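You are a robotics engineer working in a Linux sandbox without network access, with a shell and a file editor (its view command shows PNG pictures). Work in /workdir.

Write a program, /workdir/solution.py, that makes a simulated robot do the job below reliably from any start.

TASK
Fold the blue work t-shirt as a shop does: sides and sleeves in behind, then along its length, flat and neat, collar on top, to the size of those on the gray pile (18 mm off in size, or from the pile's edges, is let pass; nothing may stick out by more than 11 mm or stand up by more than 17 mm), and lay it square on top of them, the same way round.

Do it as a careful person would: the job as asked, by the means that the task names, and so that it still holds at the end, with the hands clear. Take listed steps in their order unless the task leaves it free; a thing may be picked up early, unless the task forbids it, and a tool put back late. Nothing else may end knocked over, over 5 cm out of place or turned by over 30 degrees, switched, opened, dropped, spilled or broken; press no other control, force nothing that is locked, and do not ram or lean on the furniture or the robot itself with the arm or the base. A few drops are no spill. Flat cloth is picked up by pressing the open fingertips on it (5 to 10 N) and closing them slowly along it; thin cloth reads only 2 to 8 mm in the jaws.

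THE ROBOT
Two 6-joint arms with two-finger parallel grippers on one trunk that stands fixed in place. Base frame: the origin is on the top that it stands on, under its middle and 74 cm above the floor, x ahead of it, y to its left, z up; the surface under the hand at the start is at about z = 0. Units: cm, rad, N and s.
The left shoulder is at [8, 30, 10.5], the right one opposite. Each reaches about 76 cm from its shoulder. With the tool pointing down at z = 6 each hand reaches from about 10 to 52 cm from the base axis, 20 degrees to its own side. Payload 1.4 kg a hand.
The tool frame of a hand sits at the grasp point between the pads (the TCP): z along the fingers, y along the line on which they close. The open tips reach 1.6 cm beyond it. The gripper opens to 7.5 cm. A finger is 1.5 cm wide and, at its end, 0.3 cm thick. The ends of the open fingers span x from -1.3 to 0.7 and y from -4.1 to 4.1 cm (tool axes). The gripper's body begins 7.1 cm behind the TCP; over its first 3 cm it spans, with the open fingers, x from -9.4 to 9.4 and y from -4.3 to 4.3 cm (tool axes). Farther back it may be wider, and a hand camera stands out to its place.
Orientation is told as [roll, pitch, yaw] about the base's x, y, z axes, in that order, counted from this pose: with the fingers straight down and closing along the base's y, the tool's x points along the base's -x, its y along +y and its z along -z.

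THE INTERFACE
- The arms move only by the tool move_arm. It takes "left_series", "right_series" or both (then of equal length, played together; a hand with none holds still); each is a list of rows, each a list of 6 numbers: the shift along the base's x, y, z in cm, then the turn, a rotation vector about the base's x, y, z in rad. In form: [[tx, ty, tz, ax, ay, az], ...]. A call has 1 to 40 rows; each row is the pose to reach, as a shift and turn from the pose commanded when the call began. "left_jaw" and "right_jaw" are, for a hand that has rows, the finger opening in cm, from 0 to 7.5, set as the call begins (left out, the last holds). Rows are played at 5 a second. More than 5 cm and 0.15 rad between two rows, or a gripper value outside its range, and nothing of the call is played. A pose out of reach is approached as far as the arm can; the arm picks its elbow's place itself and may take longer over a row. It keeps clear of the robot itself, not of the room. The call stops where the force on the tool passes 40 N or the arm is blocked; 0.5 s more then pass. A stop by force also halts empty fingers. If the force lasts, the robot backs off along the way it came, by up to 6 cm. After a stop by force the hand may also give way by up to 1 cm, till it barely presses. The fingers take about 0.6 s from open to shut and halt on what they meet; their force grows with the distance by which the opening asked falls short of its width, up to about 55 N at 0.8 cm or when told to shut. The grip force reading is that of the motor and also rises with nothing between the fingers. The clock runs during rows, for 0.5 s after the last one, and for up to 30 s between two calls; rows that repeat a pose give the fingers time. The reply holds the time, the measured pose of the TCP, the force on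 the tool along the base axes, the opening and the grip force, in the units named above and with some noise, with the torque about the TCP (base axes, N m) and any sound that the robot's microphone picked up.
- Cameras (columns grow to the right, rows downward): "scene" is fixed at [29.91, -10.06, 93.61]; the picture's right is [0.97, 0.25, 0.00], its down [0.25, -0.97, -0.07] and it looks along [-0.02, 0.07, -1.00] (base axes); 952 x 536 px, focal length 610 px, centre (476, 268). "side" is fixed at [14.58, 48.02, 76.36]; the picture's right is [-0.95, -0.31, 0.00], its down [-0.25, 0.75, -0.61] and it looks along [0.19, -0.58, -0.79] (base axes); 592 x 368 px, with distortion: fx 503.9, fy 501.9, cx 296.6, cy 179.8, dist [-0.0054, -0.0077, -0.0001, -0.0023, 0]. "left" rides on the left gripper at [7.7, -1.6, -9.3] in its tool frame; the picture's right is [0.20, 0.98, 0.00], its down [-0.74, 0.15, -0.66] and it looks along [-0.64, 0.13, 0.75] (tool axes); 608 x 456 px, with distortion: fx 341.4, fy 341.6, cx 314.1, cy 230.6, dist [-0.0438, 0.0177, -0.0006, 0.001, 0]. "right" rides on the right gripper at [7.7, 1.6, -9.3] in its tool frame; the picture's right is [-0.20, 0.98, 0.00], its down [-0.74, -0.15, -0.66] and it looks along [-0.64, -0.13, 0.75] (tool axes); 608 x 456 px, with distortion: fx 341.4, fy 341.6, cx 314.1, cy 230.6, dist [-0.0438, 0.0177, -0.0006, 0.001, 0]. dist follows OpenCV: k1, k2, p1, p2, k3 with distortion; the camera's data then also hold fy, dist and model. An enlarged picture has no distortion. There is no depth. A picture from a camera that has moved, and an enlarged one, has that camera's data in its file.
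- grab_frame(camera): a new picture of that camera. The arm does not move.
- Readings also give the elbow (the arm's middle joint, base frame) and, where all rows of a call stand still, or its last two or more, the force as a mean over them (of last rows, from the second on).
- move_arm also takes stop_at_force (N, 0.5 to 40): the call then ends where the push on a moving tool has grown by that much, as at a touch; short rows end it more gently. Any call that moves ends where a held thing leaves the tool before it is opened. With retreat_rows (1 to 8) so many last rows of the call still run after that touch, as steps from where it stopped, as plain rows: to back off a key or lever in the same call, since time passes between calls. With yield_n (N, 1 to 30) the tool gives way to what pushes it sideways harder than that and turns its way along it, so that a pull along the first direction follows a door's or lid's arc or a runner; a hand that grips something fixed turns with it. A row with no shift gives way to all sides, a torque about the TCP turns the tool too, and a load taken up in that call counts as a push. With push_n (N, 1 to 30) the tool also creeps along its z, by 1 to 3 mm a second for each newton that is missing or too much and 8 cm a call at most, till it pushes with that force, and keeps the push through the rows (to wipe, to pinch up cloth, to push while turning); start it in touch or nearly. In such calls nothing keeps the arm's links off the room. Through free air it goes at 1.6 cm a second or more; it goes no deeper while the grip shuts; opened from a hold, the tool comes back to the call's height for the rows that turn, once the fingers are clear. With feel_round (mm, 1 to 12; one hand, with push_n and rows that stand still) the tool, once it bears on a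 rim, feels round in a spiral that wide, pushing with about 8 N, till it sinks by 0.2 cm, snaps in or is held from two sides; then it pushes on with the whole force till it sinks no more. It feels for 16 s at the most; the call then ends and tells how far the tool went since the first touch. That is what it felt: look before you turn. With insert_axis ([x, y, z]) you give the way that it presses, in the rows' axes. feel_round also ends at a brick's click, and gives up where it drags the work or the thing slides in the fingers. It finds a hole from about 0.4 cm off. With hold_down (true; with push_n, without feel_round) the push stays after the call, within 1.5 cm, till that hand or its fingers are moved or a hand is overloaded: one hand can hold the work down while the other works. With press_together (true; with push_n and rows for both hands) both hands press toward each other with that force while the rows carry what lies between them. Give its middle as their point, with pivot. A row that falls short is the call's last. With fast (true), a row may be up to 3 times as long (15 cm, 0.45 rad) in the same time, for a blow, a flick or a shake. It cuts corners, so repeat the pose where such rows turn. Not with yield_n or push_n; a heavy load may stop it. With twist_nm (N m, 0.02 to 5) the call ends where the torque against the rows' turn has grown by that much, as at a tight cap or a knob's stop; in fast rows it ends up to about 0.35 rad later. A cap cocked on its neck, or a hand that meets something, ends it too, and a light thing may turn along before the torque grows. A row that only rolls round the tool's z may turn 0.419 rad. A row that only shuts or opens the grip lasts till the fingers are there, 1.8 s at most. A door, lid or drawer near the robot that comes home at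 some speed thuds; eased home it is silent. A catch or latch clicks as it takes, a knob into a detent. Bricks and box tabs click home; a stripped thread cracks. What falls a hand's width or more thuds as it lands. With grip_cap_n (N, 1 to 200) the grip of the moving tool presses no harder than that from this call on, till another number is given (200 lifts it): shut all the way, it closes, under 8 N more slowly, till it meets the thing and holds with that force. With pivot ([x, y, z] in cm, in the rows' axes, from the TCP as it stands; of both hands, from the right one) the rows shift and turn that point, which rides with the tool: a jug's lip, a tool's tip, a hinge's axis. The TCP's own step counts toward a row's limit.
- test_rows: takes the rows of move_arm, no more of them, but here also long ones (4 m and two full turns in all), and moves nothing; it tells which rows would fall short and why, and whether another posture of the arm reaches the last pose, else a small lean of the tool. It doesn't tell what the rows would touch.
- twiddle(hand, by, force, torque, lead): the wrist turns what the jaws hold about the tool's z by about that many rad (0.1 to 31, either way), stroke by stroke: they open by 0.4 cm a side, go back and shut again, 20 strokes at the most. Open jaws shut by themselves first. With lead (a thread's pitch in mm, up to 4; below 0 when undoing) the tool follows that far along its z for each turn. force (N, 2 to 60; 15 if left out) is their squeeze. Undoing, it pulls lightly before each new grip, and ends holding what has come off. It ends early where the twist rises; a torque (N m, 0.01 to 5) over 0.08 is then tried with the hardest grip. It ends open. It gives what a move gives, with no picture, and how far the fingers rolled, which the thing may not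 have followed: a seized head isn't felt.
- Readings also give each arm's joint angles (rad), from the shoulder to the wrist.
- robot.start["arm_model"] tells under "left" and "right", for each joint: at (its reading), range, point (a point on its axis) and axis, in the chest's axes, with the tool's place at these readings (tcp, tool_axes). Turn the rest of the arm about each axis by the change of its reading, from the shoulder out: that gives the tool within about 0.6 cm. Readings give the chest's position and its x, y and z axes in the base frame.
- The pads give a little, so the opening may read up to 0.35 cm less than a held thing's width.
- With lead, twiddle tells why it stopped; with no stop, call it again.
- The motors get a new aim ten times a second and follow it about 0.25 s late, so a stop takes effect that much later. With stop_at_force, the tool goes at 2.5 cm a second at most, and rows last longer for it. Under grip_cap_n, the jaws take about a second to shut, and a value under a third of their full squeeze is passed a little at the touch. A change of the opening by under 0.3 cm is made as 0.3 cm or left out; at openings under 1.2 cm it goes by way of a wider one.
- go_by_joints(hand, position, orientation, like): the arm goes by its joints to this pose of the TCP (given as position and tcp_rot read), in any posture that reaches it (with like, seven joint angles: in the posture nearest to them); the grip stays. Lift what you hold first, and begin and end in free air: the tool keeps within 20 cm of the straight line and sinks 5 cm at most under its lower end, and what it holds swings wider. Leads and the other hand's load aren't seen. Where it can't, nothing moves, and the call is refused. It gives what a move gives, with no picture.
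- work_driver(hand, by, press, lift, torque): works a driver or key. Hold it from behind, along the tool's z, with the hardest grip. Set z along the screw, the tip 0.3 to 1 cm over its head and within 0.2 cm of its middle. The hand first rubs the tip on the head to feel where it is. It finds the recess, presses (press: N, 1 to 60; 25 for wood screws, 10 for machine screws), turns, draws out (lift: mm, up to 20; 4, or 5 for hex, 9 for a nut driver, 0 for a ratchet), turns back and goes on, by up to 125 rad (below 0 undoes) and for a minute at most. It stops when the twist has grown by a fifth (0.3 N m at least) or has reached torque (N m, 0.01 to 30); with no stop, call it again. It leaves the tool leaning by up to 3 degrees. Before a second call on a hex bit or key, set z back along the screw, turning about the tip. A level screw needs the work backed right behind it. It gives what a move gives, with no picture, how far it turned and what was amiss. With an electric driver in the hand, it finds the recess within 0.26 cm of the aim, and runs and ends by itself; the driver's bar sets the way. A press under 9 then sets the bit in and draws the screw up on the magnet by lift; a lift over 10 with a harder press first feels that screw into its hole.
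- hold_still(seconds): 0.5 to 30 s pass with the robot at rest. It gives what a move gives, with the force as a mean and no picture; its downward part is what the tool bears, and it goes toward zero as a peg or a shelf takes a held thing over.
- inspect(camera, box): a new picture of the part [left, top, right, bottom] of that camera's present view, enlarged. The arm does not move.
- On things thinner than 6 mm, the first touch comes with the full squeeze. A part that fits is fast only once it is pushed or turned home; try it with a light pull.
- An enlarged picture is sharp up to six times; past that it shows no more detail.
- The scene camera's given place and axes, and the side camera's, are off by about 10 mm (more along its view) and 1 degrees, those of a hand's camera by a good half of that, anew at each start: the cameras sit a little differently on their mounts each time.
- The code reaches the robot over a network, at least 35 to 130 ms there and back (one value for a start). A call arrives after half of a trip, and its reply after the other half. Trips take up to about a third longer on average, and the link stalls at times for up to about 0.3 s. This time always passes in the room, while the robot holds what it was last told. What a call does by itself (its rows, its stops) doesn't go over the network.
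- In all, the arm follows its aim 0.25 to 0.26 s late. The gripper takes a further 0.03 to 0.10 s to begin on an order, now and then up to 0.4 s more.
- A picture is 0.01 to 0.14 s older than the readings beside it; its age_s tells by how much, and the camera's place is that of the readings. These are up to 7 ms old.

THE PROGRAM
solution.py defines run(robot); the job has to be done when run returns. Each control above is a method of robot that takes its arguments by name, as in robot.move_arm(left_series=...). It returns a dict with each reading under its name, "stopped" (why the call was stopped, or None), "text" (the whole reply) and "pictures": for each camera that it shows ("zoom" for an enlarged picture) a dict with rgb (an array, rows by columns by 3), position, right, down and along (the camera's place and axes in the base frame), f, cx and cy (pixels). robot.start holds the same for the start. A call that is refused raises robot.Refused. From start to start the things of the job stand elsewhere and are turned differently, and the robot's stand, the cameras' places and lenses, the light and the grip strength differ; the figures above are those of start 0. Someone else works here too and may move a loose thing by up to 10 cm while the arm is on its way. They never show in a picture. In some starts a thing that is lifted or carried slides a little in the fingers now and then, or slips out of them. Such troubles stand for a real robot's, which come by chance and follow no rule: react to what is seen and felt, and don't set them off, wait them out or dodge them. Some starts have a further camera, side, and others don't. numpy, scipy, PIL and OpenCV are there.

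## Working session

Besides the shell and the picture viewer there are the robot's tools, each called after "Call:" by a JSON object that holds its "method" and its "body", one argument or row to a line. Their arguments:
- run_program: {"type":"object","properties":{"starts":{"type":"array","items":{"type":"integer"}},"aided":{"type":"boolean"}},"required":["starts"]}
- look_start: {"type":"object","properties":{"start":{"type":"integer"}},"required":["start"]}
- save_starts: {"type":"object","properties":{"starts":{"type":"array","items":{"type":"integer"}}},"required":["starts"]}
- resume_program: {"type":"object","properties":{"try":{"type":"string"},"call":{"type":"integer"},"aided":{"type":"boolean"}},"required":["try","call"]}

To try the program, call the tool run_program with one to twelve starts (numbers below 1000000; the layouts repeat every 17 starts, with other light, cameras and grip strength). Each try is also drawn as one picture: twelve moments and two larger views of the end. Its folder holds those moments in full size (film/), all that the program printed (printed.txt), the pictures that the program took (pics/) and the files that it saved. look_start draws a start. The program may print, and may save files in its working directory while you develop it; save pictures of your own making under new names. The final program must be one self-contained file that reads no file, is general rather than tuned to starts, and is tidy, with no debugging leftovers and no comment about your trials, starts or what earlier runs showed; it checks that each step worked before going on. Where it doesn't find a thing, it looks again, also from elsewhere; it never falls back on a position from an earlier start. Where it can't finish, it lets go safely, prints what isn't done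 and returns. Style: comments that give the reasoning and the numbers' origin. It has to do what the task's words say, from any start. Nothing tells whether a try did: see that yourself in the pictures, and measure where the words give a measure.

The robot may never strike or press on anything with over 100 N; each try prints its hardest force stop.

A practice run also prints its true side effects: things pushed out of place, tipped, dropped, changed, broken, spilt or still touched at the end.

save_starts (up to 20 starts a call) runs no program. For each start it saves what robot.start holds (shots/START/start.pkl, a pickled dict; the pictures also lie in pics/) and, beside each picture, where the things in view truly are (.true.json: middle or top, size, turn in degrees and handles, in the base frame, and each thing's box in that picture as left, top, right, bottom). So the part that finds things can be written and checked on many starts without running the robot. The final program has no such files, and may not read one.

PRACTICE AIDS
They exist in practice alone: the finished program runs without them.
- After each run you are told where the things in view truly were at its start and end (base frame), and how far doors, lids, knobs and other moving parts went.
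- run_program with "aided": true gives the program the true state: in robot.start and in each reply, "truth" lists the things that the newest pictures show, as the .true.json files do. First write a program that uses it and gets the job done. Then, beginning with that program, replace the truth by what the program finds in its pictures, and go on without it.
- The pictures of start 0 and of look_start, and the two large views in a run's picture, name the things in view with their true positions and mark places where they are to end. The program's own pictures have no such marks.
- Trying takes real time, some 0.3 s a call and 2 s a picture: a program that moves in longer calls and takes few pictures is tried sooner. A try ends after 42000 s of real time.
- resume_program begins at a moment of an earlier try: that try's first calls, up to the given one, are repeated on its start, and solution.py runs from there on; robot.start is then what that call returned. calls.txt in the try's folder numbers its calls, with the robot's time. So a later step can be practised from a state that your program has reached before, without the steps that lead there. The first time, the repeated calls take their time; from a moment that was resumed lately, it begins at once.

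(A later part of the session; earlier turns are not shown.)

```bash
cd /workdir; cat src/3_vision.py
```

```text
# ---------------------------------------------------------------- the things
# Outlines are measured from pictures, in cm.  A shirt's heading runs from its collar to its hem,
# which on a folded one is from the collar to the fold.

# The spread shirt, from the back of its neck: collar point, shoulder, sleeve, armpit, hem.
HALF_SHIRT = np.array([[0, 0], [-0.15, 2.2], [-0.6, 4.3], [-1.65, 5.8], [-0.5, 6.85], [1.45, 12.1],
                       [3.45, 17.2], [9.55, 27.45], [10.55, 28.15], [20.25, 22.1], [18.65, 18.23],
                       [48.15, 18.23]])
SHIRT = np.vstack([HALF_SHIRT * [1, -1], HALF_SHIRT[:0:-1]])
SHIRT_Z = 0.3
# The strip that is left with both sides folded in, from its middle.
STRIP = np.clip(SHIRT - [23.3, 0], [-24.3, -9.8], [24.3, 9.8])
STRIP_Z = 0.6

# A gray folded shirt, from its middle; it fills 24.4 by 21.5 cm.
FOLDED = np.array([[10.9, -9.1], [11.6, -3.7], [11.8, 2.3], [11.3, 9.4], [9.3, 9.5], [5.3, 10.2],
                   [-8.2, 10.3], [-9.8, 9.3], [-10.5, 5.7], [-11.8, 4.3], [-11, 0], [-11.6, -2.7],
                   [-11.6, -9.3], [-9.2, -9.3], [-8.3, -10.6], [2.7, -9.9], [8.7, -9.2]])
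HALF_SIZE = np.array([12.2, 10.75])
PILE_GEAR = np.array([6.1, -0.8])              # the yellow print on the upper shirt
LOWER_SHIRT = np.array([-0.6, -0.4, rad(-3)])  # the lower shirt's pose in the upper one's axes
PILE_Z = 4.1


# ---------------------------------------------------------------- pictures

class View:
    """A picture, its camera, and what the robot itself hides in it."""

    def __init__(self, picture, balls, hand=None, tip=None, tool=None, opening=0.0):
        smooth = cv2.GaussianBlur(picture["rgb"].astype(np.float32), (0, 0), 1.0)
        red, green, blue = np.moveaxis(smooth, -1, 0)
        total = red + green + blue + 30    # shares ignore the exposure; 30 drowns the dark noise
        self.red, self.light, self.white = red, total, np.minimum(red, blue)
        self.blueness = (blue - red) / total    # 0.2 to 0.3 on the shirt, up to 0.13 on the post
        self.blue = self.blueness > 0.1
        self.yellow = (green - blue) / total > 0.17
        self.lens = np.array([[picture["f"], 0, picture["cx"]],
                              [0, picture.get("fy", picture["f"]), picture["cy"]], [0, 0, 1.0]])
        self.distortion = np.array(picture.get("dist", np.zeros(5)), float)
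        self.place = np.array(picture["position"], float)
        self.turn = Rotation.from_matrix(np.array([picture[k] for k in ("right", "down", "along")]).T)
        self.told = self.place, self.turn, tip, tool
        self.balls, self.hand, self.tip, self.tool, self.opening = balls, hand, tip, tool, opening

    def correct(self, mounts, slack):
        """Apply the mount's error (shift and turn; on a hand, in the tool's axes) and the wrist's."""
        place, turn, tip, tool = self.told
        frame, mount = (np.eye(3), mounts[2]) if self.hand is None else (tool, mounts[self.hand])
        self.place, self.turn = place + frame @ mount[:3], Rotation.from_rotvec(frame @ mount[3:]) * turn
        if self.hand is not None:
            wrist = Rotation.from_rotvec(slack_turn(self.hand, tip, tool, slack[self.hand]))
            self.tool = wrist.as_matrix() @ tool
            self.tip = tip + slack_shift(self.hand, tip, self.tool, slack[self.hand])
            self.place, self.turn = self.tip + wrist.apply(self.place - tip), wrist * self.turn
        return self

    def sights(self, pixels):
        """Lines of sight through the pixels, in the camera's axes."""
        if len(pixels) == 0:
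            return np.zeros((0, 3))
        flat = cv2.undistortPoints(np.asarray(pixels, float)[:, None], self.lens, self.distortion)
        return np.c_[flat[:, 0], np.ones(len(pixels))]

    def on_level(self, sights, z):
        """Where the lines of sight cross height z, and the pixels per cm there."""
        rays = sights @ self.turn.as_matrix().T
        depth = (z - self.place[2]) / np.minimum(rays[:, 2], -0.01)
        return self.place[:2] + rays[:, :2] * depth[:, None], self.lens[0, 0] / depth

    def sights_to(self, points, z):
        seen = (np.c_[points, np.broadcast_to(z, len(points))] - self.place) @ self.turn.as_matrix()
        return seen / np.maximum(seen[:, 2:], 1e-3)

    def sample(self, image, points, z):
        """The image's values at base points (..., 2) at height z; NaN outside the picture."""
        sights = self.sights_to(points.reshape(-1, 2), z)
        sights = np.c_[np.clip(sights[:, :2], -1.5, 1.5), np.ones(len(sights))]
        pixels = cv2.projectPoints(sights, np.zeros(3), np.zeros(3), self.lens, self.distortion)[0]
        values = map_coordinates(image.astype(np.float32), pixels[:, 0, ::-1].T, order=1, cval=np.nan)
        return values.reshape(points.shape[:-1])

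    def clear(self, sights, room=2):
        """Which lines of sight pass the robot by, with so many cm of room."""
        rays = sights @ self.turn.as_matrix().T
        rays /= np.linalg.norm(rays, axis=1, keepdims=True)
        free = rays[:, 2] < -0.3
        for hand, balls in enumerate(self.balls):
            if hand == self.hand:
                # Its own fingers make a wedge in the tool's plane x = 0.7.
                eye, way = (self.place - self.tip) @ self.tool, rays @ self.tool
                hit = eye + way * ((0.7 - eye[0]) / np.minimum(way[:, :1], -1e-6))
                free &= (hit[:, 2] > 0.5) | (abs(abs(hit[:, 1]) - self.opening / 2) > 0.5 - hit[:, 2] / 3)
            else:
                miss = np.linalg.norm(np.cross(rays[:, None], balls - self.place), axis=-1)
                free &= (miss > HIDING + room).all(1)
        return free

    def blue_edge(self):
        """Lines of sight to the blue cloth's edge, every third pixel, where nothing hides it."""
        mask = cv2.morphologyEx(self.blue.astype(np.uint8), cv2.MORPH_OPEN, np.ones((3, 3)))
        mask = cv2.morphologyEx(mask, cv2.MORPH_CLOSE, np.ones((7, 7)))
        contours = cv2.findContours(mask, cv2.RETR_EXTERNAL, cv2.CHAIN_APPROX_NONE)[0]
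        found, steps = [np.zeros((0, 3))], np.arange(-5, 7.1, 0.5)
        for contour in contours:
            points = contour[:, 0].astype(float)
            normals = unit(heading(np.roll(points, -4, 0) - np.roll(points, 4, 0)) + np.pi / 2)[::3]
            points = points[::3]

            def across(image, offsets):
                at = points[:, None] + normals[:, None] * offsets[:, None]
                return map_coordinates(image.astype(np.float32), [at[..., 1], at[..., 0]], order=1, cval=-1)

            if cv2.contourArea(contour) < 400 or np.percentile(across(self.blueness, steps[:1]), 70) < 0.16:
                continue
            # Colour is blurred more than brightness, so against the table the step in red is used.
            # A step more than 2.5 px out is the rim of a shadow.
            red = across(self.red, steps)
            shift = steps[np.diff(red).argmax(1)] + 0.25
            on_table = (red[:, -1] > 1.8 * red[:, 0] + 15) & (shift < 2.5)
            printed = (across(self.blue | self.yellow, np.arange(6, 20, 2)) > 0.5).sum(1) > 1
            sights = self.sights(points + normals * (shift * on_table)[:, None])
            unhidden = np.where(on_table, self.clear(sights, 0), self.clear(sights))
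            found.append(sights[(red.min(1) >= 0) & ~printed & unhidden])
        return np.vstack(found)

    def fingertips(self):
        """Line of sight to the hand's own shut fingertips, if they show against the cloth."""
        rows, columns = np.mgrid[-10:26, -20:21]
        wedge = (rows > 0) & (abs(columns) < 4.5 + 0.33 * rows)
        left, top = np.int32(self.lens[:2, 2] - [65, 95])    # they are some 45 px above the centre
        window = ~(self.blue | self.yellow)[top:top + 130, left:left + 130]
        fit = cv2.matchTemplate(window.astype(np.float32), wedge.astype(np.float32), cv2.TM_SQDIFF)
        misfit, _, (column, row), _ = cv2.minMaxLoc(fit)
        return self.sights([[left + column + 20, top + row + 10]] if misfit < 0.12 * wedge.size else [])

    def gears(self, z):
        """Middles of the yellow prints that are not on blue, at height z; each with whether all of it shows."""
        mask = cv2.morphologyEx(self.yellow.astype(np.uint8), cv2.MORPH_OPEN, np.ones((3, 3)))
        for contour in cv2.findContours(mask, cv2.RETR_EXTERNAL, cv2.CHAIN_APPROX_NONE)[0]:
            rim = self.on_level(self.sights(contour[:, 0]), z)[0]
            middle, radius = cv2.minEnclosingCircle(rim.astype(np.float32))
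            if 2.5 < radius < 5.5 and in_work_area(rim).all():    # the print is 7 cm across
                around = self.sample(self.blue, middle + 5 * unit(np.arange(0, 6.3, 0.3)), z)
                if np.nansum(around) <= 5:
                    yield np.array(middle), np.isfinite(around).all()


def in_work_area(points):
    """On the table before the robot; there are blue and yellow things elsewhere in the room."""
    return (points[:, 0] > 0) & (points[:, 0] < 72) & (abs(points[:, 1]) < 68)


def blue_outline(view, z):
    points = view.on_level(view.blue_edge(), z)[0]
    return points[in_work_area(points)]


def match(polygon, points, guess, widths, spread=(20, 20, 1)):
    """The pose near guess that lays the polygon on the points, and the share that then fits."""
    own = to_own(guess, points)
    change, left = robust_fit(lambda x: outside(polygon, to_own(x, own)), spread, widths)
    return moved(guess, change), np.mean(abs(left) < 1.5 * widths[-1])


def find_blue(view, polygon, headings, fine=0.7, enough=0.5):
    """The pose of the shirt with that outline, tried from those headings (degrees); or None.

    Enough of what shows must fit to about fine cm; the rest may be out of sight.
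    """
    points = blue_outline(view, SHIRT_Z)
    if len(points) < 60:
        return None
    middle, own_middle = ((p.min(0) + p.max(0)) / 2 for p in (points, polygon))
    tries = [match(polygon, points[::5], np.r_[middle - own_middle @ axes(a), a],
                   np.maximum([8, 8, 4, 4, 2, 2, 1], fine)) for a in rad(headings)]
    best = max(tries, key=lambda t: t[1])[0]
    pose, share = match(polygon, points, best, np.maximum([4, 4, 2, 2, 1, 0.7, 0.7], fine))
    return np.r_[pose[:2], wrap(pose[2])] if share > enough else None


def find_strip(view, near=5):
    """The strip's pose, heading near so many degrees, or None.  Its width varies by 2 cm."""
    return find_blue(view, STRIP, (near - 30, near, near + 30), 2.5, 0.85)


def calibrate(views, shirt):
    """Fit the shirt's pose, the cameras' mounts and the hands' slack to the shirt's known outline.

    The fingertips, which the hands' cameras see and the readings place, tie it all to the base.
    The spreads are the errors that the robot's description gives.  Returns pose, mounts (left,
    right, scene), slack and the share of the outline that fits.
    """
    edges = [view.blue_edge()[::2] for view in views]
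    edges = [e[in_work_area(view.on_level(e, SHIRT_Z)[0])] for view, e in zip(views, edges)]
    tips = [(view, sight) for view in views if view.hand is not None for sight in view.fingertips()]

    def split(x):
        return shirt + x[:3], x[3:21].reshape(3, 6), x[21:].reshape(2, 5)

    def residuals(x):
        pose, mounts, slack = split(x)
        points, scales = zip(*[v.correct(mounts, slack).on_level(e, SHIRT_Z) for v, e in zip(views, edges)])
        found = [outside(SHIRT, to_own(pose, np.vstack(points))) * np.concatenate(scales)]
        for view, sight in tips:
            tip = view.tip + view.tool @ [0.4, 0, 0]    # the tips' corner on the camera's side
            found.append(np.repeat(view.lens @ (view.sights_to([tip[:2]], tip[2])[0] - sight), 6))
        return np.concatenate(found)

    spread = ([3, 3, 0.04] + ([0.4] * 3 + [0.008] * 3) * 2 + [1, 1, 2] + [0.015] * 3
              + ([0.05] * 3 + [0.3] * 2) * 2)
    x, left = robust_fit(residuals, spread, (40, 40, 20, 15, 8, 8, 4, 4, 3, 3))
    return *split(x), np.mean(abs(left) < 4)


def pile_edges(view, upper, reach):
    """Where the pile's rim shows against the table, looked for within reach of where it is expected.

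    Returns rows of: the rim's point and normal in the upper shirt's axes, and the point seen.
    Each shirt is taken as its outline at two heights.
    """
    sides = np.roll(FOLDED, -1, 0) - FOLDED
    counts = np.ceil(np.linalg.norm(sides, axis=1) / 0.7).astype(int)
    rim = np.vstack([p + np.outer((np.arange(n) + 0.5) / n, s) for p, s, n in zip(FOLDED, sides, counts)])
    normals = np.repeat(unit(heading(sides) - np.pi / 2), counts, 0)
    lower = moved(upper, LOWER_SHIRT)
    levels = [(upper, 3.6), (upper, 2.7), (lower, 1.5), (lower, 0.5)]
    steps, found = np.arange(-reach, reach, 0.08), [np.zeros((0, 6))]
    for pose, z in levels:
        sights = view.sights_to(to_base(pose, rim), z)
        outermost = view.clear(sights)
        for other, other_z in levels:
            outermost &= outside(FOLDED, to_own(other, view.on_level(sights, other_z)[0])) > -0.01
        if outermost.any():
            points, out = rim[outermost], normals[outermost]
            across = to_base(pose, points[:, None] + out[:, None] * steps[:, None])
            light = view.sample(view.light, across, z)
            rise = np.nan_to_num(light[:, 4:] - light[:, :-4]) / np.nan_to_num(light, nan=1).max(1, keepdims=True)
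            rows, best = np.arange(len(points)), rise.argmax(1) + 2
            near = abs(steps - steps[best, None]) < 0.6
            gray = np.where(near, view.sample(view.blue, across, z), 0).sum(1) < 1
            seen = np.c_[to_own(upper, to_base(pose, points)), out @ axes(pose[2] - upper[2]), across[rows, best]]
            found.append(seen[gray & (rise.max(1) > 0.12)])
    return np.vstack(found)


def fit_pile(view, guess, spread, reaches):
    """The upper gray shirt's pose, and how many cm of rim bear it out."""
    def residuals(x):
        return ((to_own(guess + x, seen[:, 4:]) - seen[:, :2]) * seen[:, 2:4]).sum(1)

    pose = guess
    for reach in reaches:
        seen = pile_edges(view, pose, reach)
        change, left = robust_fit(residuals, spread, np.maximum(reach * np.array([0.6, 0.4, 0.25, 0.25]), 0.7))
        pose = guess + change
    return pose, 0.7 * np.sum(abs(left) < 0.45)


def best_pile(view, guesses, enough):
    """The pile's pose that most rim bears out, starting from the guesses; None if not enough does."""
    tries = sorted((fit_pile(view, guess, (1.5, 1.5, 0.2), (3, 1.5)) for guess in guesses), key=lambda t: t[1])
    tries = [fit_pile(view, pose, (3, 3, 0.3), (2, 1.5, 1)) for pose, _ in tries[-4:]]
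    pose, support = max(tries, key=lambda t: t[1], default=(None, 0))
    return pose if support > enough else None


def find_pile(view):
    """The pile's pose, from its print and the rim round it, or None."""
    return best_pile(view, [np.r_[gear - PILE_GEAR @ axes(a), a] for gear, _ in view.gears(PILE_Z)
                            for a in rad(np.arange(-160, 181, 20))], 30)


def by_print(view, pile):
    """The pile's pose, set right by the print if that shows whole: the rim is the lower shirt's too."""
    for gear, whole in view.gears(PILE_Z):
        miss = to_own(pile, gear) - PILE_GEAR
        if whole and np.linalg.norm(miss) < 2:
            return moved(pile, [*miss, 0])
    return pile


def pile_near(view, rough):
    """The pile's pose within about 3 cm of a rough one, or None; a side and a corner are enough."""
    return best_pile(view, rough + [[0, 0, 0], [2, 0, 0], [-2, 0, 0], [0, 2, 0], [0, -2, 0]], 15)


def side_line(points, side, start, end):
    """Line (slope, offset) through a side's points between start and end along the own x.

    Points within the line count for less: white lettering on an edge looks like a notch.
    """
    points = points[(points[:, 0] > start) & (points[:, 0] < end) & (points[:, 1] * side > 6)]
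    if len(points) < 6 or np.ptp(points[:, 0]) < 0.3 * (end - start):
        return None
    line = np.polyfit(*points.T, 1)
    for _ in range(5):
        beyond = side * (points[:, 1] - np.polyval(line, points[:, 0]))
        line = np.polyfit(*points.T, 1, w=1 / (1 + np.maximum(beyond / 1.5, -beyond / 0.4) ** 2))
    return line


def sides_off(points, expected, start, end):
    """Mean slope and offset of the sides that show, against the left one's expected line; or None."""
    lines = {side: side_line(points, side, start, end) for side in (1, -1)}
    misses = [line - side * np.asarray(expected) for side, line in lines.items() if line is not None]
    return np.mean(misses, 0) if misses else None


def lettering(view, near, z):
    """The pose of the white lettering across the chest, which lies within 4 cm of near; or None."""
    grid = np.mgrid[-4:4:0.1, -7.5:7.5:0.1].reshape(2, -1).T
    white = np.nan_to_num(view.sample(view.white, to_base(near, grid), z))
    cloth, ink = np.percentile(white, [50, 98])
    points = grid[white > (cloth + ink) / 2]
    if ink < 1.6 * cloth or len(points) < 200:
        return None
    line = np.array([0, np.median(points[:, 0])])
    for width in (2, 1.2, 1):    # the letters are 1.3 cm high
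        points = points[abs(points[:, 0] - np.polyval(line, points[:, 1])) < width]
        line = np.polyfit(points[:, 1], points[:, 0], 1)
    if np.ptp(points[:, 1]) < 9:
        return None
    middle = (points[:, 1].min() + points[:, 1].max()) / 2
    return moved(near, [np.polyval(line, middle), middle, -np.arctan(line[0])])


def folded_outline(view, pile):
    """The outline of the shirt that lies on the pile, which is near that pose.

    The camera sees its lowest layer on the near side and its highest on the far side; either way
    that is the height which puts the rim inmost.
    """
    sights, middle = view.blue_edge(), pile[None, :2]
    low, high = (view.on_level(sights, PILE_Z + layer)[0] for layer in (0.5, 1.9))
    points = np.where(distances(low, middle) < distances(high, middle), low, high)
    return points[in_work_area(points)]


def as_polygon(points):
    """An outline round the origin as an anticlockwise polygon, with a corner every 6 degrees."""
    sectors = np.floor(heading(points) / rad(6))
    return np.array([np.median(points[sectors == sector], axis=0) for sector in np.unique(sectors)])


def find_shape(view, shape, guess):
    """The folded shirt's pose, from what shows of its known outline (a third will do), or None."""
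    points = folded_outline(view, guess)
    if len(points) < 40:
        return None
    pose, share = match(shape, points, guess, (8, 8, 4, 4, 2, 1, 0.7, 0.7), (10, 10, 0.3))
    return pose if share > 0.6 else None
```

```bash
cd /workdir; cat src/4_arms.py; cat dev/debug.py dev/mk2.py
```

```text
# ---------------------------------------------------------------- moving

BOTH = [LEFT, RIGHT]
# Two places beside the work, from which the hands hide none of it.
PARKED = np.array([[[24, 52, 14, rad(30), 0, 0], [29, -48, 12, rad(10), 0, 0]],
                   [[17, 57, 14, rad(60), 0, 0], [27, -55, 14, rad(-20), 0, 0]]])
EMPTY = 0.12    # a single layer of cloth, doubled by the pinch, reads 0.17 cm


class Arms:
    """Plays rows of states for both hands, and takes pictures."""

    def __init__(self, robot):
        self.robot, self.last = robot, robot.start
        self.sent = [self.read(hand) for hand in BOTH]    # the poses from which the next rows count
        self.learn(np.zeros((3, 6)), np.zeros((2, 5)))

    def learn(self, mounts, slack):
        self.mounts, self.slack = mounts, slack
        self.aim = self.states(self.sent)

    def read(self, hand):
        turn = Rotation.from_euler("xyz", self.last[HANDS[hand] + "_tcp_rot"])
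        return np.array(self.last[HANDS[hand] + "_position"]), turn.as_matrix() @ DOWN

    def states(self, poses):
        """The true states that belong to two TCPs with their axes, as the robot counts them."""
        found = []
        for hand, (tcp, frame) in enumerate(poses):
            tip, slack = tcp + TIP * frame[:, 2], self.slack[hand]
            frame = Rotation.from_rotvec(slack_turn(hand, tip, frame, slack)).as_matrix() @ frame
            yaw, tilt, lean = Rotation.from_matrix(frame @ DOWN).as_euler("ZXY") * [1, 1, -1]
            outward = heading(tip[:2] - FEET[hand])
            found.append(np.r_[tip + slack_shift(hand, tip, frame, slack), outward + wrap(yaw - outward), tilt, lean])
        return np.array(found)

    def where(self):
        return self.states([self.read(hand) for hand in BOTH])

    def widths(self):
        return np.array([self.last[name + "_gripper_width"] for name in HANDS])

    def look(self, camera):
        picture = self.robot.grab_frame(camera=camera)["pictures"][camera]
        balls = [arm_shape(hand, state, self.slack[hand])[1] for hand, state in enumerate(self.where())]
        if camera not in HANDS:
            return View(picture, balls).correct(self.mounts, self.slack)
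        hand = HANDS.index(camera)
        tcp, frame = self.read(hand)
        view = View(picture, balls, hand, tcp + TIP * frame[:, 2], frame, self.widths()[hand])
        return view.correct(self.mounts, self.slack)

    def play(self, rows, **options):
        """Go through the rows, the first of which stands for the present aim.  False if cut short."""
        rows = np.concatenate([self.aim[None], rows[1:]])
        # A row may be 5 cm and 0.15 rad long; longer ones are divided.
        frames = tool_axes(rows)
        turns = np.arccos(np.clip(((frames[1:] * frames[:-1]).sum((-1, -2)) - 1) / 2, -1, 1))
        lengths = np.maximum(np.linalg.norm(np.diff(rows[..., :3], axis=0), axis=-1) / 4.7, turns / 0.14)
        parts = 1 + lengths.max(1).astype(int)
        rows = np.concatenate([np.linspace(a, b, n + 1)[1:] for a, b, n in zip(rows, rows[1:], parts)])
        for call in np.array_split(rows, (len(rows) + 39) // 40):
            series, ends = {}, []
            for hand, (start, start_frame) in enumerate(self.sent):
                tcp, frame = command(hand, call[:, hand], self.slack[hand])
                turn = Rotation.from_matrix(frame @ start_frame.T).as_rotvec()
                series[HANDS[hand] + "_series"] = np.c_[tcp - start, turn].round(5).tolist()
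                ends.append((tcp[-1], frame[-1]))
            self.last = self.robot.move_arm(**series, **options)
            self.sent, self.aim = ends, call[-1].copy()
            if self.last["stopped"] or "out of reach" in self.last["text"]:
                self.count_from_here(BOTH)
                return False
        return True

    def count_from_here(self, hands):
        for hand in hands:
            self.sent[hand], self.aim[hand] = self.read(hand), self.where()[hand]

    def go(self, goal, step=4.4, **options):
        count = int(np.linalg.norm((goal - self.aim)[:, :3], axis=1).max() / step) + 2
        return self.play(np.linspace(self.aim, goal, count), **options)

    def at_height(self, hands, z, states=None):
        states = np.array(self.aim if states is None else states)
        states[hands, 2] = z
        return states

    def reachable(self, states):
        return settle([states], [1, 0.3, 0.3], self.slack)[0]

    def steer(self, way, step):
        """Rows from the present aim along the way, within the arms' limits."""
        rows = paced([self.aim, *way], step)
        stiffness = np.tile([1, 0.3, 0.6], (len(rows), 2, 1))
        stiffness[0] = 1e4
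        return settle(rows, stiffness, self.slack)

    def travel(self, goal, height=11, **options):
        """Empty hands go straight up, across at least at that height, and down to the goal."""
        for attempt in range(3):
            start, end = (self.at_height(BOTH, np.maximum(s[:, 2], height), s) for s in (self.aim, goal))
            # If they were in each other's way, one goes after the other.
            first = [np.array([start[LEFT], end[RIGHT]]), np.array([end[LEFT], start[RIGHT]])]
            rows = paced([self.aim, start, *first[:attempt][-1:], end, goal], 4.2, 0.11)
            stiffness = np.full((len(rows), 1, 1), 0.05)
            stiffness[[0, -1]] = 1e4
            self.play(settle(rows, stiffness, self.slack), **options)
            if abs((self.aim - goal) * [1, 1, 1, 8, 8, 8]).max() < 1:
                return
        raise GiveUp("the hands' way is blocked")

    def park(self, place=PARKED[1], height=11):
        """A parked hand rests within 0.7 cm of its aim, unless a call that fell short left the robot with another."""
        self.travel(self.reachable(place), height)
        self.count_from_here(np.flatnonzero(np.linalg.norm((self.where() - self.aim)[:, :3], axis=1) > 0.7))

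    def set_jaws(self, hands, opening):
        self.go(self.aim, grip_cap_n=40, **jaws(hands, opening))
        for _ in range(3):
            if abs(self.widths()[hands] - opening).max() > 1.6:
                self.go(self.aim)

    def press(self, hands, floor, force):
        """Set the fingertips on cloth that lies at about the height floor, with that force.

        Friction spoils the force readings, so the arm's own give is used: it presses with
        225 / r newtons for each cm that its aim lies too deep, r cm from its first axis.
        """
        self.go(self.at_height(hands, floor - 0.7), step=1.7)
        here = self.where()
        depth = here[:, 2] - force * np.linalg.norm(here[:, :2] - FEET, axis=1) / 225
        self.go(self.at_height(hands, depth[hands]))

    def pinch(self, hands, opening, floor, force, thickness):
        """Pinch up cloth from just above it.  A hand that gets too few layers tries again, harder."""
        for attempt in range(3):
            if attempt:
                self.go(self.at_height(hands, floor + 1))
                self.set_jaws(hands, min(opening + attempt * 0.75, 7.5))
                self.go(self.at_height(hands, floor + 3))
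            self.press(hands, floor, force + 1.5 * attempt)
            self.set_jaws(hands, 0)
            hands = [hand for hand in hands if self.widths()[hand] < thickness]
            if not hands:
                return
        if self.widths()[hands].min() < EMPTY:
            raise GiveUp("the fingers get no hold of the cloth")

    def carry(self, hands, rows):
        """Play the rows from the nearest one on, and go on after a stop while those hands hold cloth."""
        for _ in range(4):
            rows = rows[np.linalg.norm((rows - self.aim)[..., :3], axis=(1, 2)).argmin():]
            done = len(rows) < 2 or self.play(rows)
            if np.any(self.widths()[hands] < EMPTY):
                return False
            if done:
                return True
            rows = rows[1:]
        return False

    def let_go(self, opening):
        """Open both hands and draw the fingers out along their own length."""
        self.set_jaws(BOTH, opening)
        back_off = np.c_[3 * tool_axes(self.aim)[..., 2], np.zeros((2, 3))]
        self.play(self.steer([self.aim - back_off], 3))


def jaws(hands, opening):
    return {HANDS[hand] + "_jaw": opening for hand in hands}




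# ================================================================ practice hooks
import json, time, sys, traceback
np.set_printoptions(suppress=True, precision=2, linewidth=220)
V = dict(DEFAULT)
STAGE = ['s', 0]; T0 = time.time(); CALLS = [0]; LASTPILE = {}
def log(*a):
    with open('log.txt', 'a') as f: print(*a, file=f)
def snap(arms, *cams):
    for c in cams:
        try: arms.robot.grab_frame(camera=c)
        except arms.robot.Refused: pass
class Spy:
    def __init__(s, r): s.r = r; s.start = s.last = r.start; s.Refused = r.Refused; s.arms = None; s.moved = True
    def move_arm(s, **a):
        o = s.last = s.r.move_arm(**a); CALLS[0] += 1; s.moved = True; return o
    def grab_frame(s, camera):
        if camera == 'side' and 'side' not in s.start['pictures'] and not RESUME: raise s.Refused('none')
        o = s.r.grab_frame(camera=camera); CALLS[0] += 1; p = o['pictures'][camera]
        STAGE[1] += s.moved; s.moved = False; tag = '%s%02d' % tuple(STAGE)
        cv2.imwrite(f'{tag}_{camera}.jpg', p['rgb'][..., ::-1], [1, 95])
        json.dump({**{k: np.asarray(v).tolist() for k, v in p.items() if k != 'rgb'}, 'truth': o.get('truth'), 'mounts': s.arms.mounts.tolist(), 'slack': s.arms.slack.tolist(),
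                   'read': {k: np.asarray(v).tolist() for k, v in s.last.items() if k.startswith(('left', 'right'))}}, open(f'{tag}_{camera}.json', 'w'))
        for t in o.get('truth') or []:
            if 'blue' in t['name'] and camera == 'scene': log('  TRUTH', tag, CALLS[0], json.dumps({k: v for k, v in t.items() if k not in ('box', 'name')}))
            if 'gray' in t['name'] and LASTPILE.get(t['centre'][2] > 2) != (t['centre'], t['yaw']):
                LASTPILE[t['centre'][2] > 2] = (t['centre'], t['yaw']); log('  PILE', tag, t['centre'], t['yaw'] - 90)
        return {k: v for k, v in o.items() if k != 'truth'}
_play = Arms.play
def play(self, rows, **kw):
    self.robot.arms = self; m = margins(np.asarray(rows), self.slack); want = np.array(rows[-1]); ok = _play(self, rows, **kw); o = self.last
    who = '<'.join(f.name for f in traceback.extract_stack()[-2:-5:-1])
    log(f"[{CALLS[0]}] {STAGE[0]} {who} n={len(rows)-1} t={o['t']:.1f} real={time.time()-T0:.0f}", '' if m.min() > 0 else f"!! margin {m.min():.2f} at {np.unravel_index(m.argmin(), m.shape)[0]}:{m.min(0).argmin()}")
    for h, x in enumerate(self.where()):
        if np.ptp(np.asarray(rows)[:, h], axis=0).max() > .05 or HANDS[h] + '_jaw' in kw:
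            log('    ', HANDS[h], x[:3], np.degrees(x[3:]).round(), 'err', (x - want[h])[:3], 'F', o[HANDS[h] + '_ft_force'], 'w', o[HANDS[h] + '_gripper_width'])
    extra = [l for l in o['text'].split('\n') if not l.startswith(('left_', 'right_', 't:', 'chest', 'stops so far', 'left joints', 'right joints'))]; extra = [l.replace(' hand out of reach, approached as far as the arm can', '') for l in extra]
    if extra and extra != ['']: log('     !! TEXT', extra)
    return ok
Arms.play = play
def staged(name, letter):
    f = globals()[name]
    def g(*a, **k):
        l = letter(*a) if callable(letter) else letter
        if l != STAGE[0]: STAGE[:] = [l, 0]
        return f(*a, **k)
    globals()[name] = g
staged('fold_side', lambda arms, side, *a: 'a' if side == FAR else 'b'); staged('fold_onto_pile', 'c'); staged('fetch_pile', 'q'); staged('lift_strip', 'g')
staged('lay_on_pile', 'h'); staged('put_back', 'f')
def hook(name, before=None, after=None):
    f = globals()[name]
    def g(*a, **k):
        if before: before(*a)
        r = f(*a, **k)
        if after: after(r, *a)
        return r
    globals()[name] = g
def dg(p): return None if p is None else np.r_[p[:2], np.degrees(p[2])]
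hook('calibrate', after=lambda r, *a: log('cal', r[3], np.degrees(r[2][:, :3]).ravel(), r[2][:, 3:].ravel()))
hook('locate_pile', after=lambda r, *a: log('pile', dg(r)))
hook('beside', after=lambda r, strip, home: log('BESIDE', dg(r), 'strip', dg(strip)))
hook('lettering', after=lambda r, v, near, z: log('letters', None if r is None else np.r_[to_own(near, r[:2]), np.degrees(r[2] - near[2])], dg(near)))
hook('lay_on_pile', before=lambda arms, pile: log('LAYON', dg(pile)))
hook('laid_off', after=lambda r, *a: log('OFF', '%s%02d' % tuple(STAGE), r))
hook('follow', after=lambda r, arms, pose, path: path[0][1] > 20 and snap(arms, 'scene'))
_tidy = tidy
def tidy(arms, places):
    n = len(places); outline = _tidy(arms, places); log('STANDARD', '%s%02d' % tuple(STAGE), 'TRACKED', [dg(p) for p in places[n:]]); STAGE[:] = ['x', 0]; pile = places[-1]
    for step in V.get('extra', []):
        log('EXTRA', step); exec(step, globals(), dict(arms=arms, pile=pile, outline=outline)); outline = outline_on(arms, pile)
    return outline
_cfh = Arms.count_from_here
def cfh(self, hands):
    if len(hands): log('!! RESYNC', hands)
    _cfh(self, hands)
Arms.count_from_here = cfh
hook('pat_flat', before=lambda *a: log('PAT', a[2]))
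staged('tidy', 'e')
hook('overhang', after=lambda r, *a: log('OVER', '%s%02d' % tuple(STAGE), r.T.ravel()))
hook('outline_on', after=lambda r, *a: log('JUDGE', None if r is None else edges_off(r)))
hook('put_back', before=lambda arms, *a: snap(arms, 'side'), after=lambda r, *a: log('BACKOK', r))
hook('next_stop', before=lambda pile, home, side, *a: log('BACK', side, to_own(home, pile[:2]), round(np.degrees(pile[2] - home[2]))))
def low_views(arms, pile):
    keep = list(STAGE); STAGE[:] = ['v', 10 * keep[1]]
    for a in (90, 40):
        yaw = rad([-a, a]); arms.travel(arms.reachable(over(pile, -20 * unit(yaw), 2.5, yaw, 0, rad(35))), 11, **jaws(BOTH, 7.5)); snap(arms, 'left', 'right')
    arms.travel(arms.reachable(PARKED[0]), 11); STAGE[:] = keep
_run = run
RESUME = {}
def run(robot):
    spy = Spy(robot)
    V.update(VAR.get(round(float(robot.start['pictures']['scene']['position'][0]), 2), {})); log(V); exec(V.get('all', '') + '\n' + V.get('do', ''), globals())
    try: _run(spy)
    except Exception: log('!! CRASH', traceback.format_exc()); raise
    STAGE[:] = ['z', 0]; snap(spy.arms, 'scene', 'side')
import sys,json,glob,pickle,re,numpy as np
def mk(default,var={},res={}):
    V={};R={}
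    for s,d in var.items():
        k=round(float(pickle.load(open(f'/workdir/shots/{s}/start.pkl','rb'))['pictures']['scene']['position'][0]),2); assert k not in V; V[k]=d
    for run,(code,d) in res.items():
        j=json.load(open(sorted(glob.glob(f'/workdir/runs/{run}/[gpd]0*_scene.json'))[0])); m=re.search(r'PILE \w+ \[([-\d.]+), ([-\d.]+), 3.\d\] ([-\d.]+)',open(f'/workdir/runs/{run}/log.txt').read())
        R[j['position'][0]]=dict(mounts=j['mounts'],slack=j['slack'],pile=[float(m[1]),float(m[2]),float(m[3])*np.pi/180],code=code,V=d)
    open('/workdir/solution.py','w').write(''.join(open(f).read() for f in sorted(glob.glob('/workdir/src/*.py')))+f'\nDEFAULT={default!r}\nVAR={V!r}\nRES={R!r}\n'+open('/workdir/dev/debug.py').read())
    print(list(var),list(res))
```

```bash
cd /workdir; sed -n 1,270p src/5_job.py
```

```text
# ---------------------------------------------------------------- finding things

def over(pose, points, z, yaw, tilt=0.0, lean=0.0):
    """States for both hands, from places and yaws in the pose's own axes."""
    states = np.zeros((2, 6))
    states[:, :2], states[:, 2] = to_base(pose, points), z
    states[:, 3], states[:, 4], states[:, 5] = pose[2] + np.asarray(yaw), tilt, lean
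    return states


def left_only(state):
    return np.array([state, PARKED[0, RIGHT]])


def left_over(pose, point, z, yaw, lean=0.0):
    return left_only(over(pose, point, z, yaw, 0, lean)[LEFT])


def look_from_above(arms, pose):
    """The left camera's view of a whole folded shirt at that pose, from 36 cm, past the shut fingers."""
    away = pose[:2] - FEET[LEFT]
    place = FEET[LEFT] + max(np.linalg.norm(away) - 9, 27) * unit(heading(away))
    state = np.r_[place, 26, heading(away) + rad(100), rad(-28), rad(-23)]
    arms.travel(arms.reachable(left_only(state)), 13, **jaws([LEFT], 0))
    return arms.look("left")


def observe(arms, find, what, near=None):
    """What find() makes of the scene with the hands out of the way, and that view.

    The scene camera doesn't show all of the table; a thing near a known pose is then seen from above.
    """
    for place in PARKED:
        arms.park(place)
        view = arms.look("scene")
        found = find(view)
        if found is not None:
            return found, view
    if near is not None:
        view = look_from_above(arms, near)
        found = find(view)
    if found is None:
        raise GiveUp(what + " is not to be seen")
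    return found, view


def survey(arms):
    """Calibrate cameras and hands on the spread shirt."""
    # Each hand's camera looks at its end of the shirt twice, turned by 35 degrees in between,
    # which tells the error of its mount from that of the wrist.
    stops = [([[38, 4], [8, 5]], rad([-115, -65])), ([[42, 0], [10, 0]], rad([-150, -30]))]
    for _ in range(3):
        shirt, view = observe(arms, lambda view: find_blue(view, SHIRT, range(0, 360, 30)), "the spread blue shirt")
        if abs(wrap(shirt[2] - np.pi / 2)) > rad(45):
            raise GiveUp("the shirt doesn't lie with its hem to the left hand and its collar to the right")
        views = [view]
        for points, yaws in stops:
            arms.travel(arms.reachable(over(shirt, points, 13, yaws)), **jaws(BOTH, 0))
            views += [arms.look(camera) for camera in ("left", "right", "scene")]
        _, mounts, slack, share = calibrate(views, shirt)
        if share > 0.7:
            arms.learn(mounts, slack)
            return
    raise GiveUp("the cameras don't agree on where the shirt lies")


def locate_pile(arms, expected=None):
    """The pile's pose in the scene picture.  If too little of it shows there, the left camera seeks it."""
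    arms.park()
    scene = arms.look("scene")
    pile = find_pile(scene)
    if pile is None and expected is not None:
        pile = pile_near(scene, expected)
    if pile is not None:
        return by_print(scene, pile)
    for place in ([] if expected is None else [expected]) + [[42, 40], [45, 20], [38, 55], [30, 35]]:
        rough = find_pile(look_from_above(arms, np.array(place)))
        if rough is not None:
            pile = pile_near(scene, rough)    # the fixed camera is the more exact one
            return rough if pile is None else pile
    raise GiveUp("the gray pile is not to be seen")


def approach(arms, find, what, plan, opening, floor):
    """Find the cloth, plan legs on it and bring the hands over their grips; anew if it has been moved."""
    for _ in range(4):
        found, before = observe(arms, find, what)
        legs = plan(found)
        arms.travel(arms.at_height(BOTH, floor + 3, legs[0][0]), **jaws(BOTH, opening))
        hull = cv2.convexHull(blue_outline(before, floor).astype(np.float32))[:, 0]
        now = blue_outline(arms.look("scene"), floor)
        now = now[before.clear(before.sights_to(now, floor))]
        if np.sum(outside(hull, now) > 1.0) < 10:
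            return legs
    raise GiveUp(what + " doesn't stay in its place")


def plan_legs(arms, legs, level=False):
    """Settle the legs of one hold together.

    The first row stands for the pinch and the last 3 cm down to it; there both fingers must be level.
    """
    rows = np.concatenate([legs[0][:1] + [0, 0, 3, 0, 0, 0]] + [leg[1:] for leg in legs])
    stiffness = np.tile([3, 1e4, 0.6] if level else [3, 0.3, 0.6], (len(rows), 2, 1))
    stiffness[0] = [10, 1e4, 3]
    rows = settle(rows, stiffness, arms.slack)
    ends = np.cumsum([0] + [len(leg) - 1 for leg in legs])
    return [rows[a:b + 1] for a, b in zip(ends, ends[1:])]


def plan_slide(arms, hands, z, poses, places, yaws, leans=0.0):
    rows = [over(pose, places, z, yaws, 0, leans) for a, b in zip(poses, poses[1:]) for pose in np.linspace(a, b, 6)]
    return plan_legs(arms, [paced([row if hands == BOTH else left_only(row[LEFT]) for row in rows], 2.0, 0.07)], True)


def slide(arms, hands, z, rows, force):
    """Slide cloth over the table under spread fingertips, which start just above it.

    Cloth grips cloth better than it grips the table, so all layers go along.
    """
    arms.press(hands, z, force)
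    here = arms.where()
    for hand in hands:
        give = np.linalg.norm(rows[:, hand, :2] - FEET[hand], axis=1)
        rows[:, hand, 2] = here[hand, 2] - force * give / 225
    arms.play(rows)
    arms.play(arms.steer([arms.at_height(hands, z + 4)], 2.2))


# ---------------------------------------------------------------- the sides

FAR, NEAR = -1, 1         # the sign of each side in the shirt's own axes
ACROSS = (60, 90, 120)    # headings, in degrees, of a shirt that lies across before the robot
# Where the line of a side's fold is pinched, at the hem and at the shoulder.  The fold's roundness
# and its spreading when the strip hangs add the rest of the pile's half width; the hem spreads most.
SIDE_GRIPS = np.array([[44.15, 8.8], [3.35, 9.3]])
# Each row: inward and up at the hem, inward and up at the shoulder, degrees of tilt.  The heights
# are what hangs from each hand: 9 cm of side at the hem, 18 cm of sleeve at the shoulder.
SIDE_PATH = np.array([[0, 0.4, 0, 0.4, 0], [1, 3.5, 1.5, 6, 0], [3, 6.5, 5, 12, 0], [6, 9.4, 10, 17.4, 6],
                      [10.9, 9.9, 15.7, 18.2, 15], [9.9, 6.3, 14.7, 16.2, 21], [5.4, 4.9, 7, 12, 30],
                      [1.5, 3.2, 2, 7, 30], [-1.5, 2, -1.5, 2.8, 30], [-3, 1.5, -3, 1.5, 30]])


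def with_sides_in(sides):
    """The shirt's outline with those sides folded away."""
    across = np.clip(SHIRT[:, 1], -10 if FAR in sides else -99, 10 if NEAR in sides else 99)
    return np.c_[SHIRT[:, 0], across]


def plan_side(arms, shirt, side, inset):
    """Lift the line of the fold until the side hangs, carry it inward, and lay it back outward.

    The hanging side meets the table on the inner side of the line, so it ends up behind the front.
    """
    grips, path = (SIDE_GRIPS - [0, inset]) * [1, side], SIDE_PATH.copy()
    if side == FAR:    # a hem that lies near the robot is drawn farther out, to leave room for the hand
        path[5:, 0] -= np.clip(31 - to_base(shirt, [48, 0])[0], 0, 10) * np.array([0.1, 0.35, 0.65, 0.9, 1])
    # The cameras point away from each other, unless the right wrist can't roll that far.
    roll = wrap(shirt[2] - heading(to_base(shirt, grips[RIGHT] + [0, 3]) - FEET[RIGHT]))
    yaws = np.array([-np.pi, -np.pi if roll > rad(118) else 0])
    way, span = [], np.linalg.norm(grips[LEFT] - grips[RIGHT])
    for row in path:
        points = grips - np.outer(row[[0, 2]], [0, side])
        points[LEFT, 0] -= span - np.sqrt(span ** 2 - np.sum((row[:2] - row[2:4]) ** 2))
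        way.append(over(shirt, points, row[[1, 3]], yaws, -side * np.cos(yaws) * rad(row[4])))
    return plan_legs(arms, [paced(way[:5], 2.1), paced(way[4:], 2.1)])


def fold_side(arms, side, done):
    before, after = with_sides_in(done), with_sides_in(done + [side])
    for inset in (0, 1):
        up, down = approach(arms, lambda view: find_blue(view, before, ACROSS), "the blue shirt",
                            lambda shirt: plan_side(arms, shirt, side, inset), 4, SHIRT_Z)
        arms.pinch(BOTH, 4, SHIRT_Z, 8.5, EMPTY)
        arms.carry([], down if arms.carry(BOTH, up) else up[::-1])    # if a hand has lost it, it is laid back
        arms.let_go(3.5)
        shirt, view = observe(arms, lambda view: find_blue(view, after, ACROSS, 2.5, 0.4), "the blue shirt")
        across = to_own(shirt, blue_outline(view, SHIRT_Z))[:, 1]
        edge = max(np.sort(folded * across)[-4] for folded in done + [side])
        if edge < 12.5:
            return
    raise GiveUp("a side or sleeve still shows")


# ---------------------------------------------------------------- strip and pile side by side
# A folded shirt that hangs from one hand falls open, and only the left hand reaches the pile.  So
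# the pile is fetched to where both hands reach it, the last fold is laid on it, and it is put back.

LAG = 0.8    # by which the soft joints leave a slid thing short
# The two slides of the strip: its rough heading before, its pose after, and for each hand the place
# on it, the yaw and the lean.  Angles are in degrees.  The poses keep both hands within their reach.
TURNS = [(90, (37, -11, 28), [[17, -5.5], [-14, 5.5]], [-90, -60], [20, 0]),
         (30, (39, -17.5, 4), [[-10, 5], [20, -4]], [-100, 0], [35, 20])]


def turn_strip(arms):
    """Turn the strip to point away from the robot, before the right arm and clear of the pile.

    Cloth ahead of the fingers would wrinkle, so each end is led by the edge that goes first.  The
    hem end leaves the left hand's reach halfway, where the hands change ends.
    """
    for before, goal, places, yaws, leans in TURNS:
        def plan(strip):
            return plan_slide(arms, BOTH, STRIP_Z, [strip, np.r_[goal[:2], rad(goal[2])]], places, rad(yaws), rad(leans))

        (rows,) = approach(arms, lambda view: find_strip(view, before), "the narrowed shirt", plan, 7.5, STRIP_Z)
        slide(arms, BOTH, STRIP_Z, rows, 6)


def beside(strip, home):
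    """The pile's place for the last fold, as straight below home as both hands reach.

    31 cm from the strip's middle, it leaves room for the left hand's camera while that hand pinches.
    """
    angle = rad(-3)
    ahead = np.clip(home[0] + (home[1] - 11) * np.tan((angle + home[2]) / 2), 38, 39.5)
    return np.array([ahead, strip[1] + 31, angle])


def arc(start, end):
    """Poses on the even turn from start to end and on by the lag; and where to lead the pile for it.

    Friction acts on the pile as on a ring of 8.8 cm radius.  So it turns about a pivot at distance
    r when it is led by the point at 8.8 ** 2 / r on the other side of its middle.
    """
    turn, chord = wrap(end[2] - start[2]) + 1e-6, end[:2] - start[:2]
    length = np.linalg.norm(chord) + 1e-6
    shares = np.linspace(0, 1 + LAG / max(length, 2), 7)
    places = length * np.sin(shares * turn / 2) / np.sin(turn / 2) * unit(heading(chord) + (shares - 1) * turn / 2).T
    lead = np.clip(8.8 ** 2 * turn / length, -6, 6) * unit(heading(chord) - start[2] - (turn + np.pi) / 2)
    return start + np.c_[places.T, shares * turn], lead


def next_stop(pile, target, side, swing=np.inf):
    """The end and the length of the next push on that side (1 is the left), straight away from it.

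    A long way is made of two arcs that join smoothly; the first turns up to swing more than its
    half.  The last arc can't mend both place and heading, so it goes by the place while that is far
    and by the heading when it is near.
    """
    chord, ahead = target[:2] - pile[:2], pile[2] - side * np.pi / 2
    length, veer, turn = np.linalg.norm(chord), wrap(heading(chord) - ahead), wrap(target[2] - pile[2])
    if length > 20:
        length, turn = length / 2 / np.cos(turn / 4), turn / 2 + np.clip(2 * veer - turn, -swing, swing)
    else:
        turn += np.clip((2 * veer - turn) * length ** 2 / (length ** 2 + 12 ** 2), -0.25, 0.25)
        length *= np.cos(veer - turn / 2)
    return np.r_[pile[:2] + length * unit(ahead + turn / 2), pile[2] + turn], length


def push_pile(arms, pile, goal, side):
    """Push the lower shirt by that side, with both fingers just above the table; the rest rides on it."""
    poses, lead = arc(pile, goal)

    def outside_of(pose, gap, z):
        place = [0.6 * lead[0] - 0.5, side * (HALF_SIZE[1] + 0.5 + gap)]
        return left_over(pose, place, z, side * np.pi / 2, rad(-18))

    way = [outside_of(pile, 3.3, 2), outside_of(pile, 2.8, 0.65), *(outside_of(pose, 0, 0.65) for pose in poses),
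           outside_of(poses[-1], 2, 1.5), outside_of(poses[-1], 2.8, 6)]
    rows = settle(paced(way, 1.7), [3, 10, 0.6], arms.slack)
    arms.travel(rows[0], 12, **jaws([LEFT], 7.5))
    arms.carry([], rows)


def slide_pile(arms, pile, goal):
    """Slide the pile under the fingertips: in any direction, but not far, since the upper shirt may slip."""
    poses, lead = arc(pile, goal)
    (rows,) = plan_slide(arms, [LEFT], PILE_Z, poses, lead, 0)
    arms.travel(arms.at_height([LEFT], PILE_Z + 4, rows[0]), **jaws([LEFT], 7.5))
```

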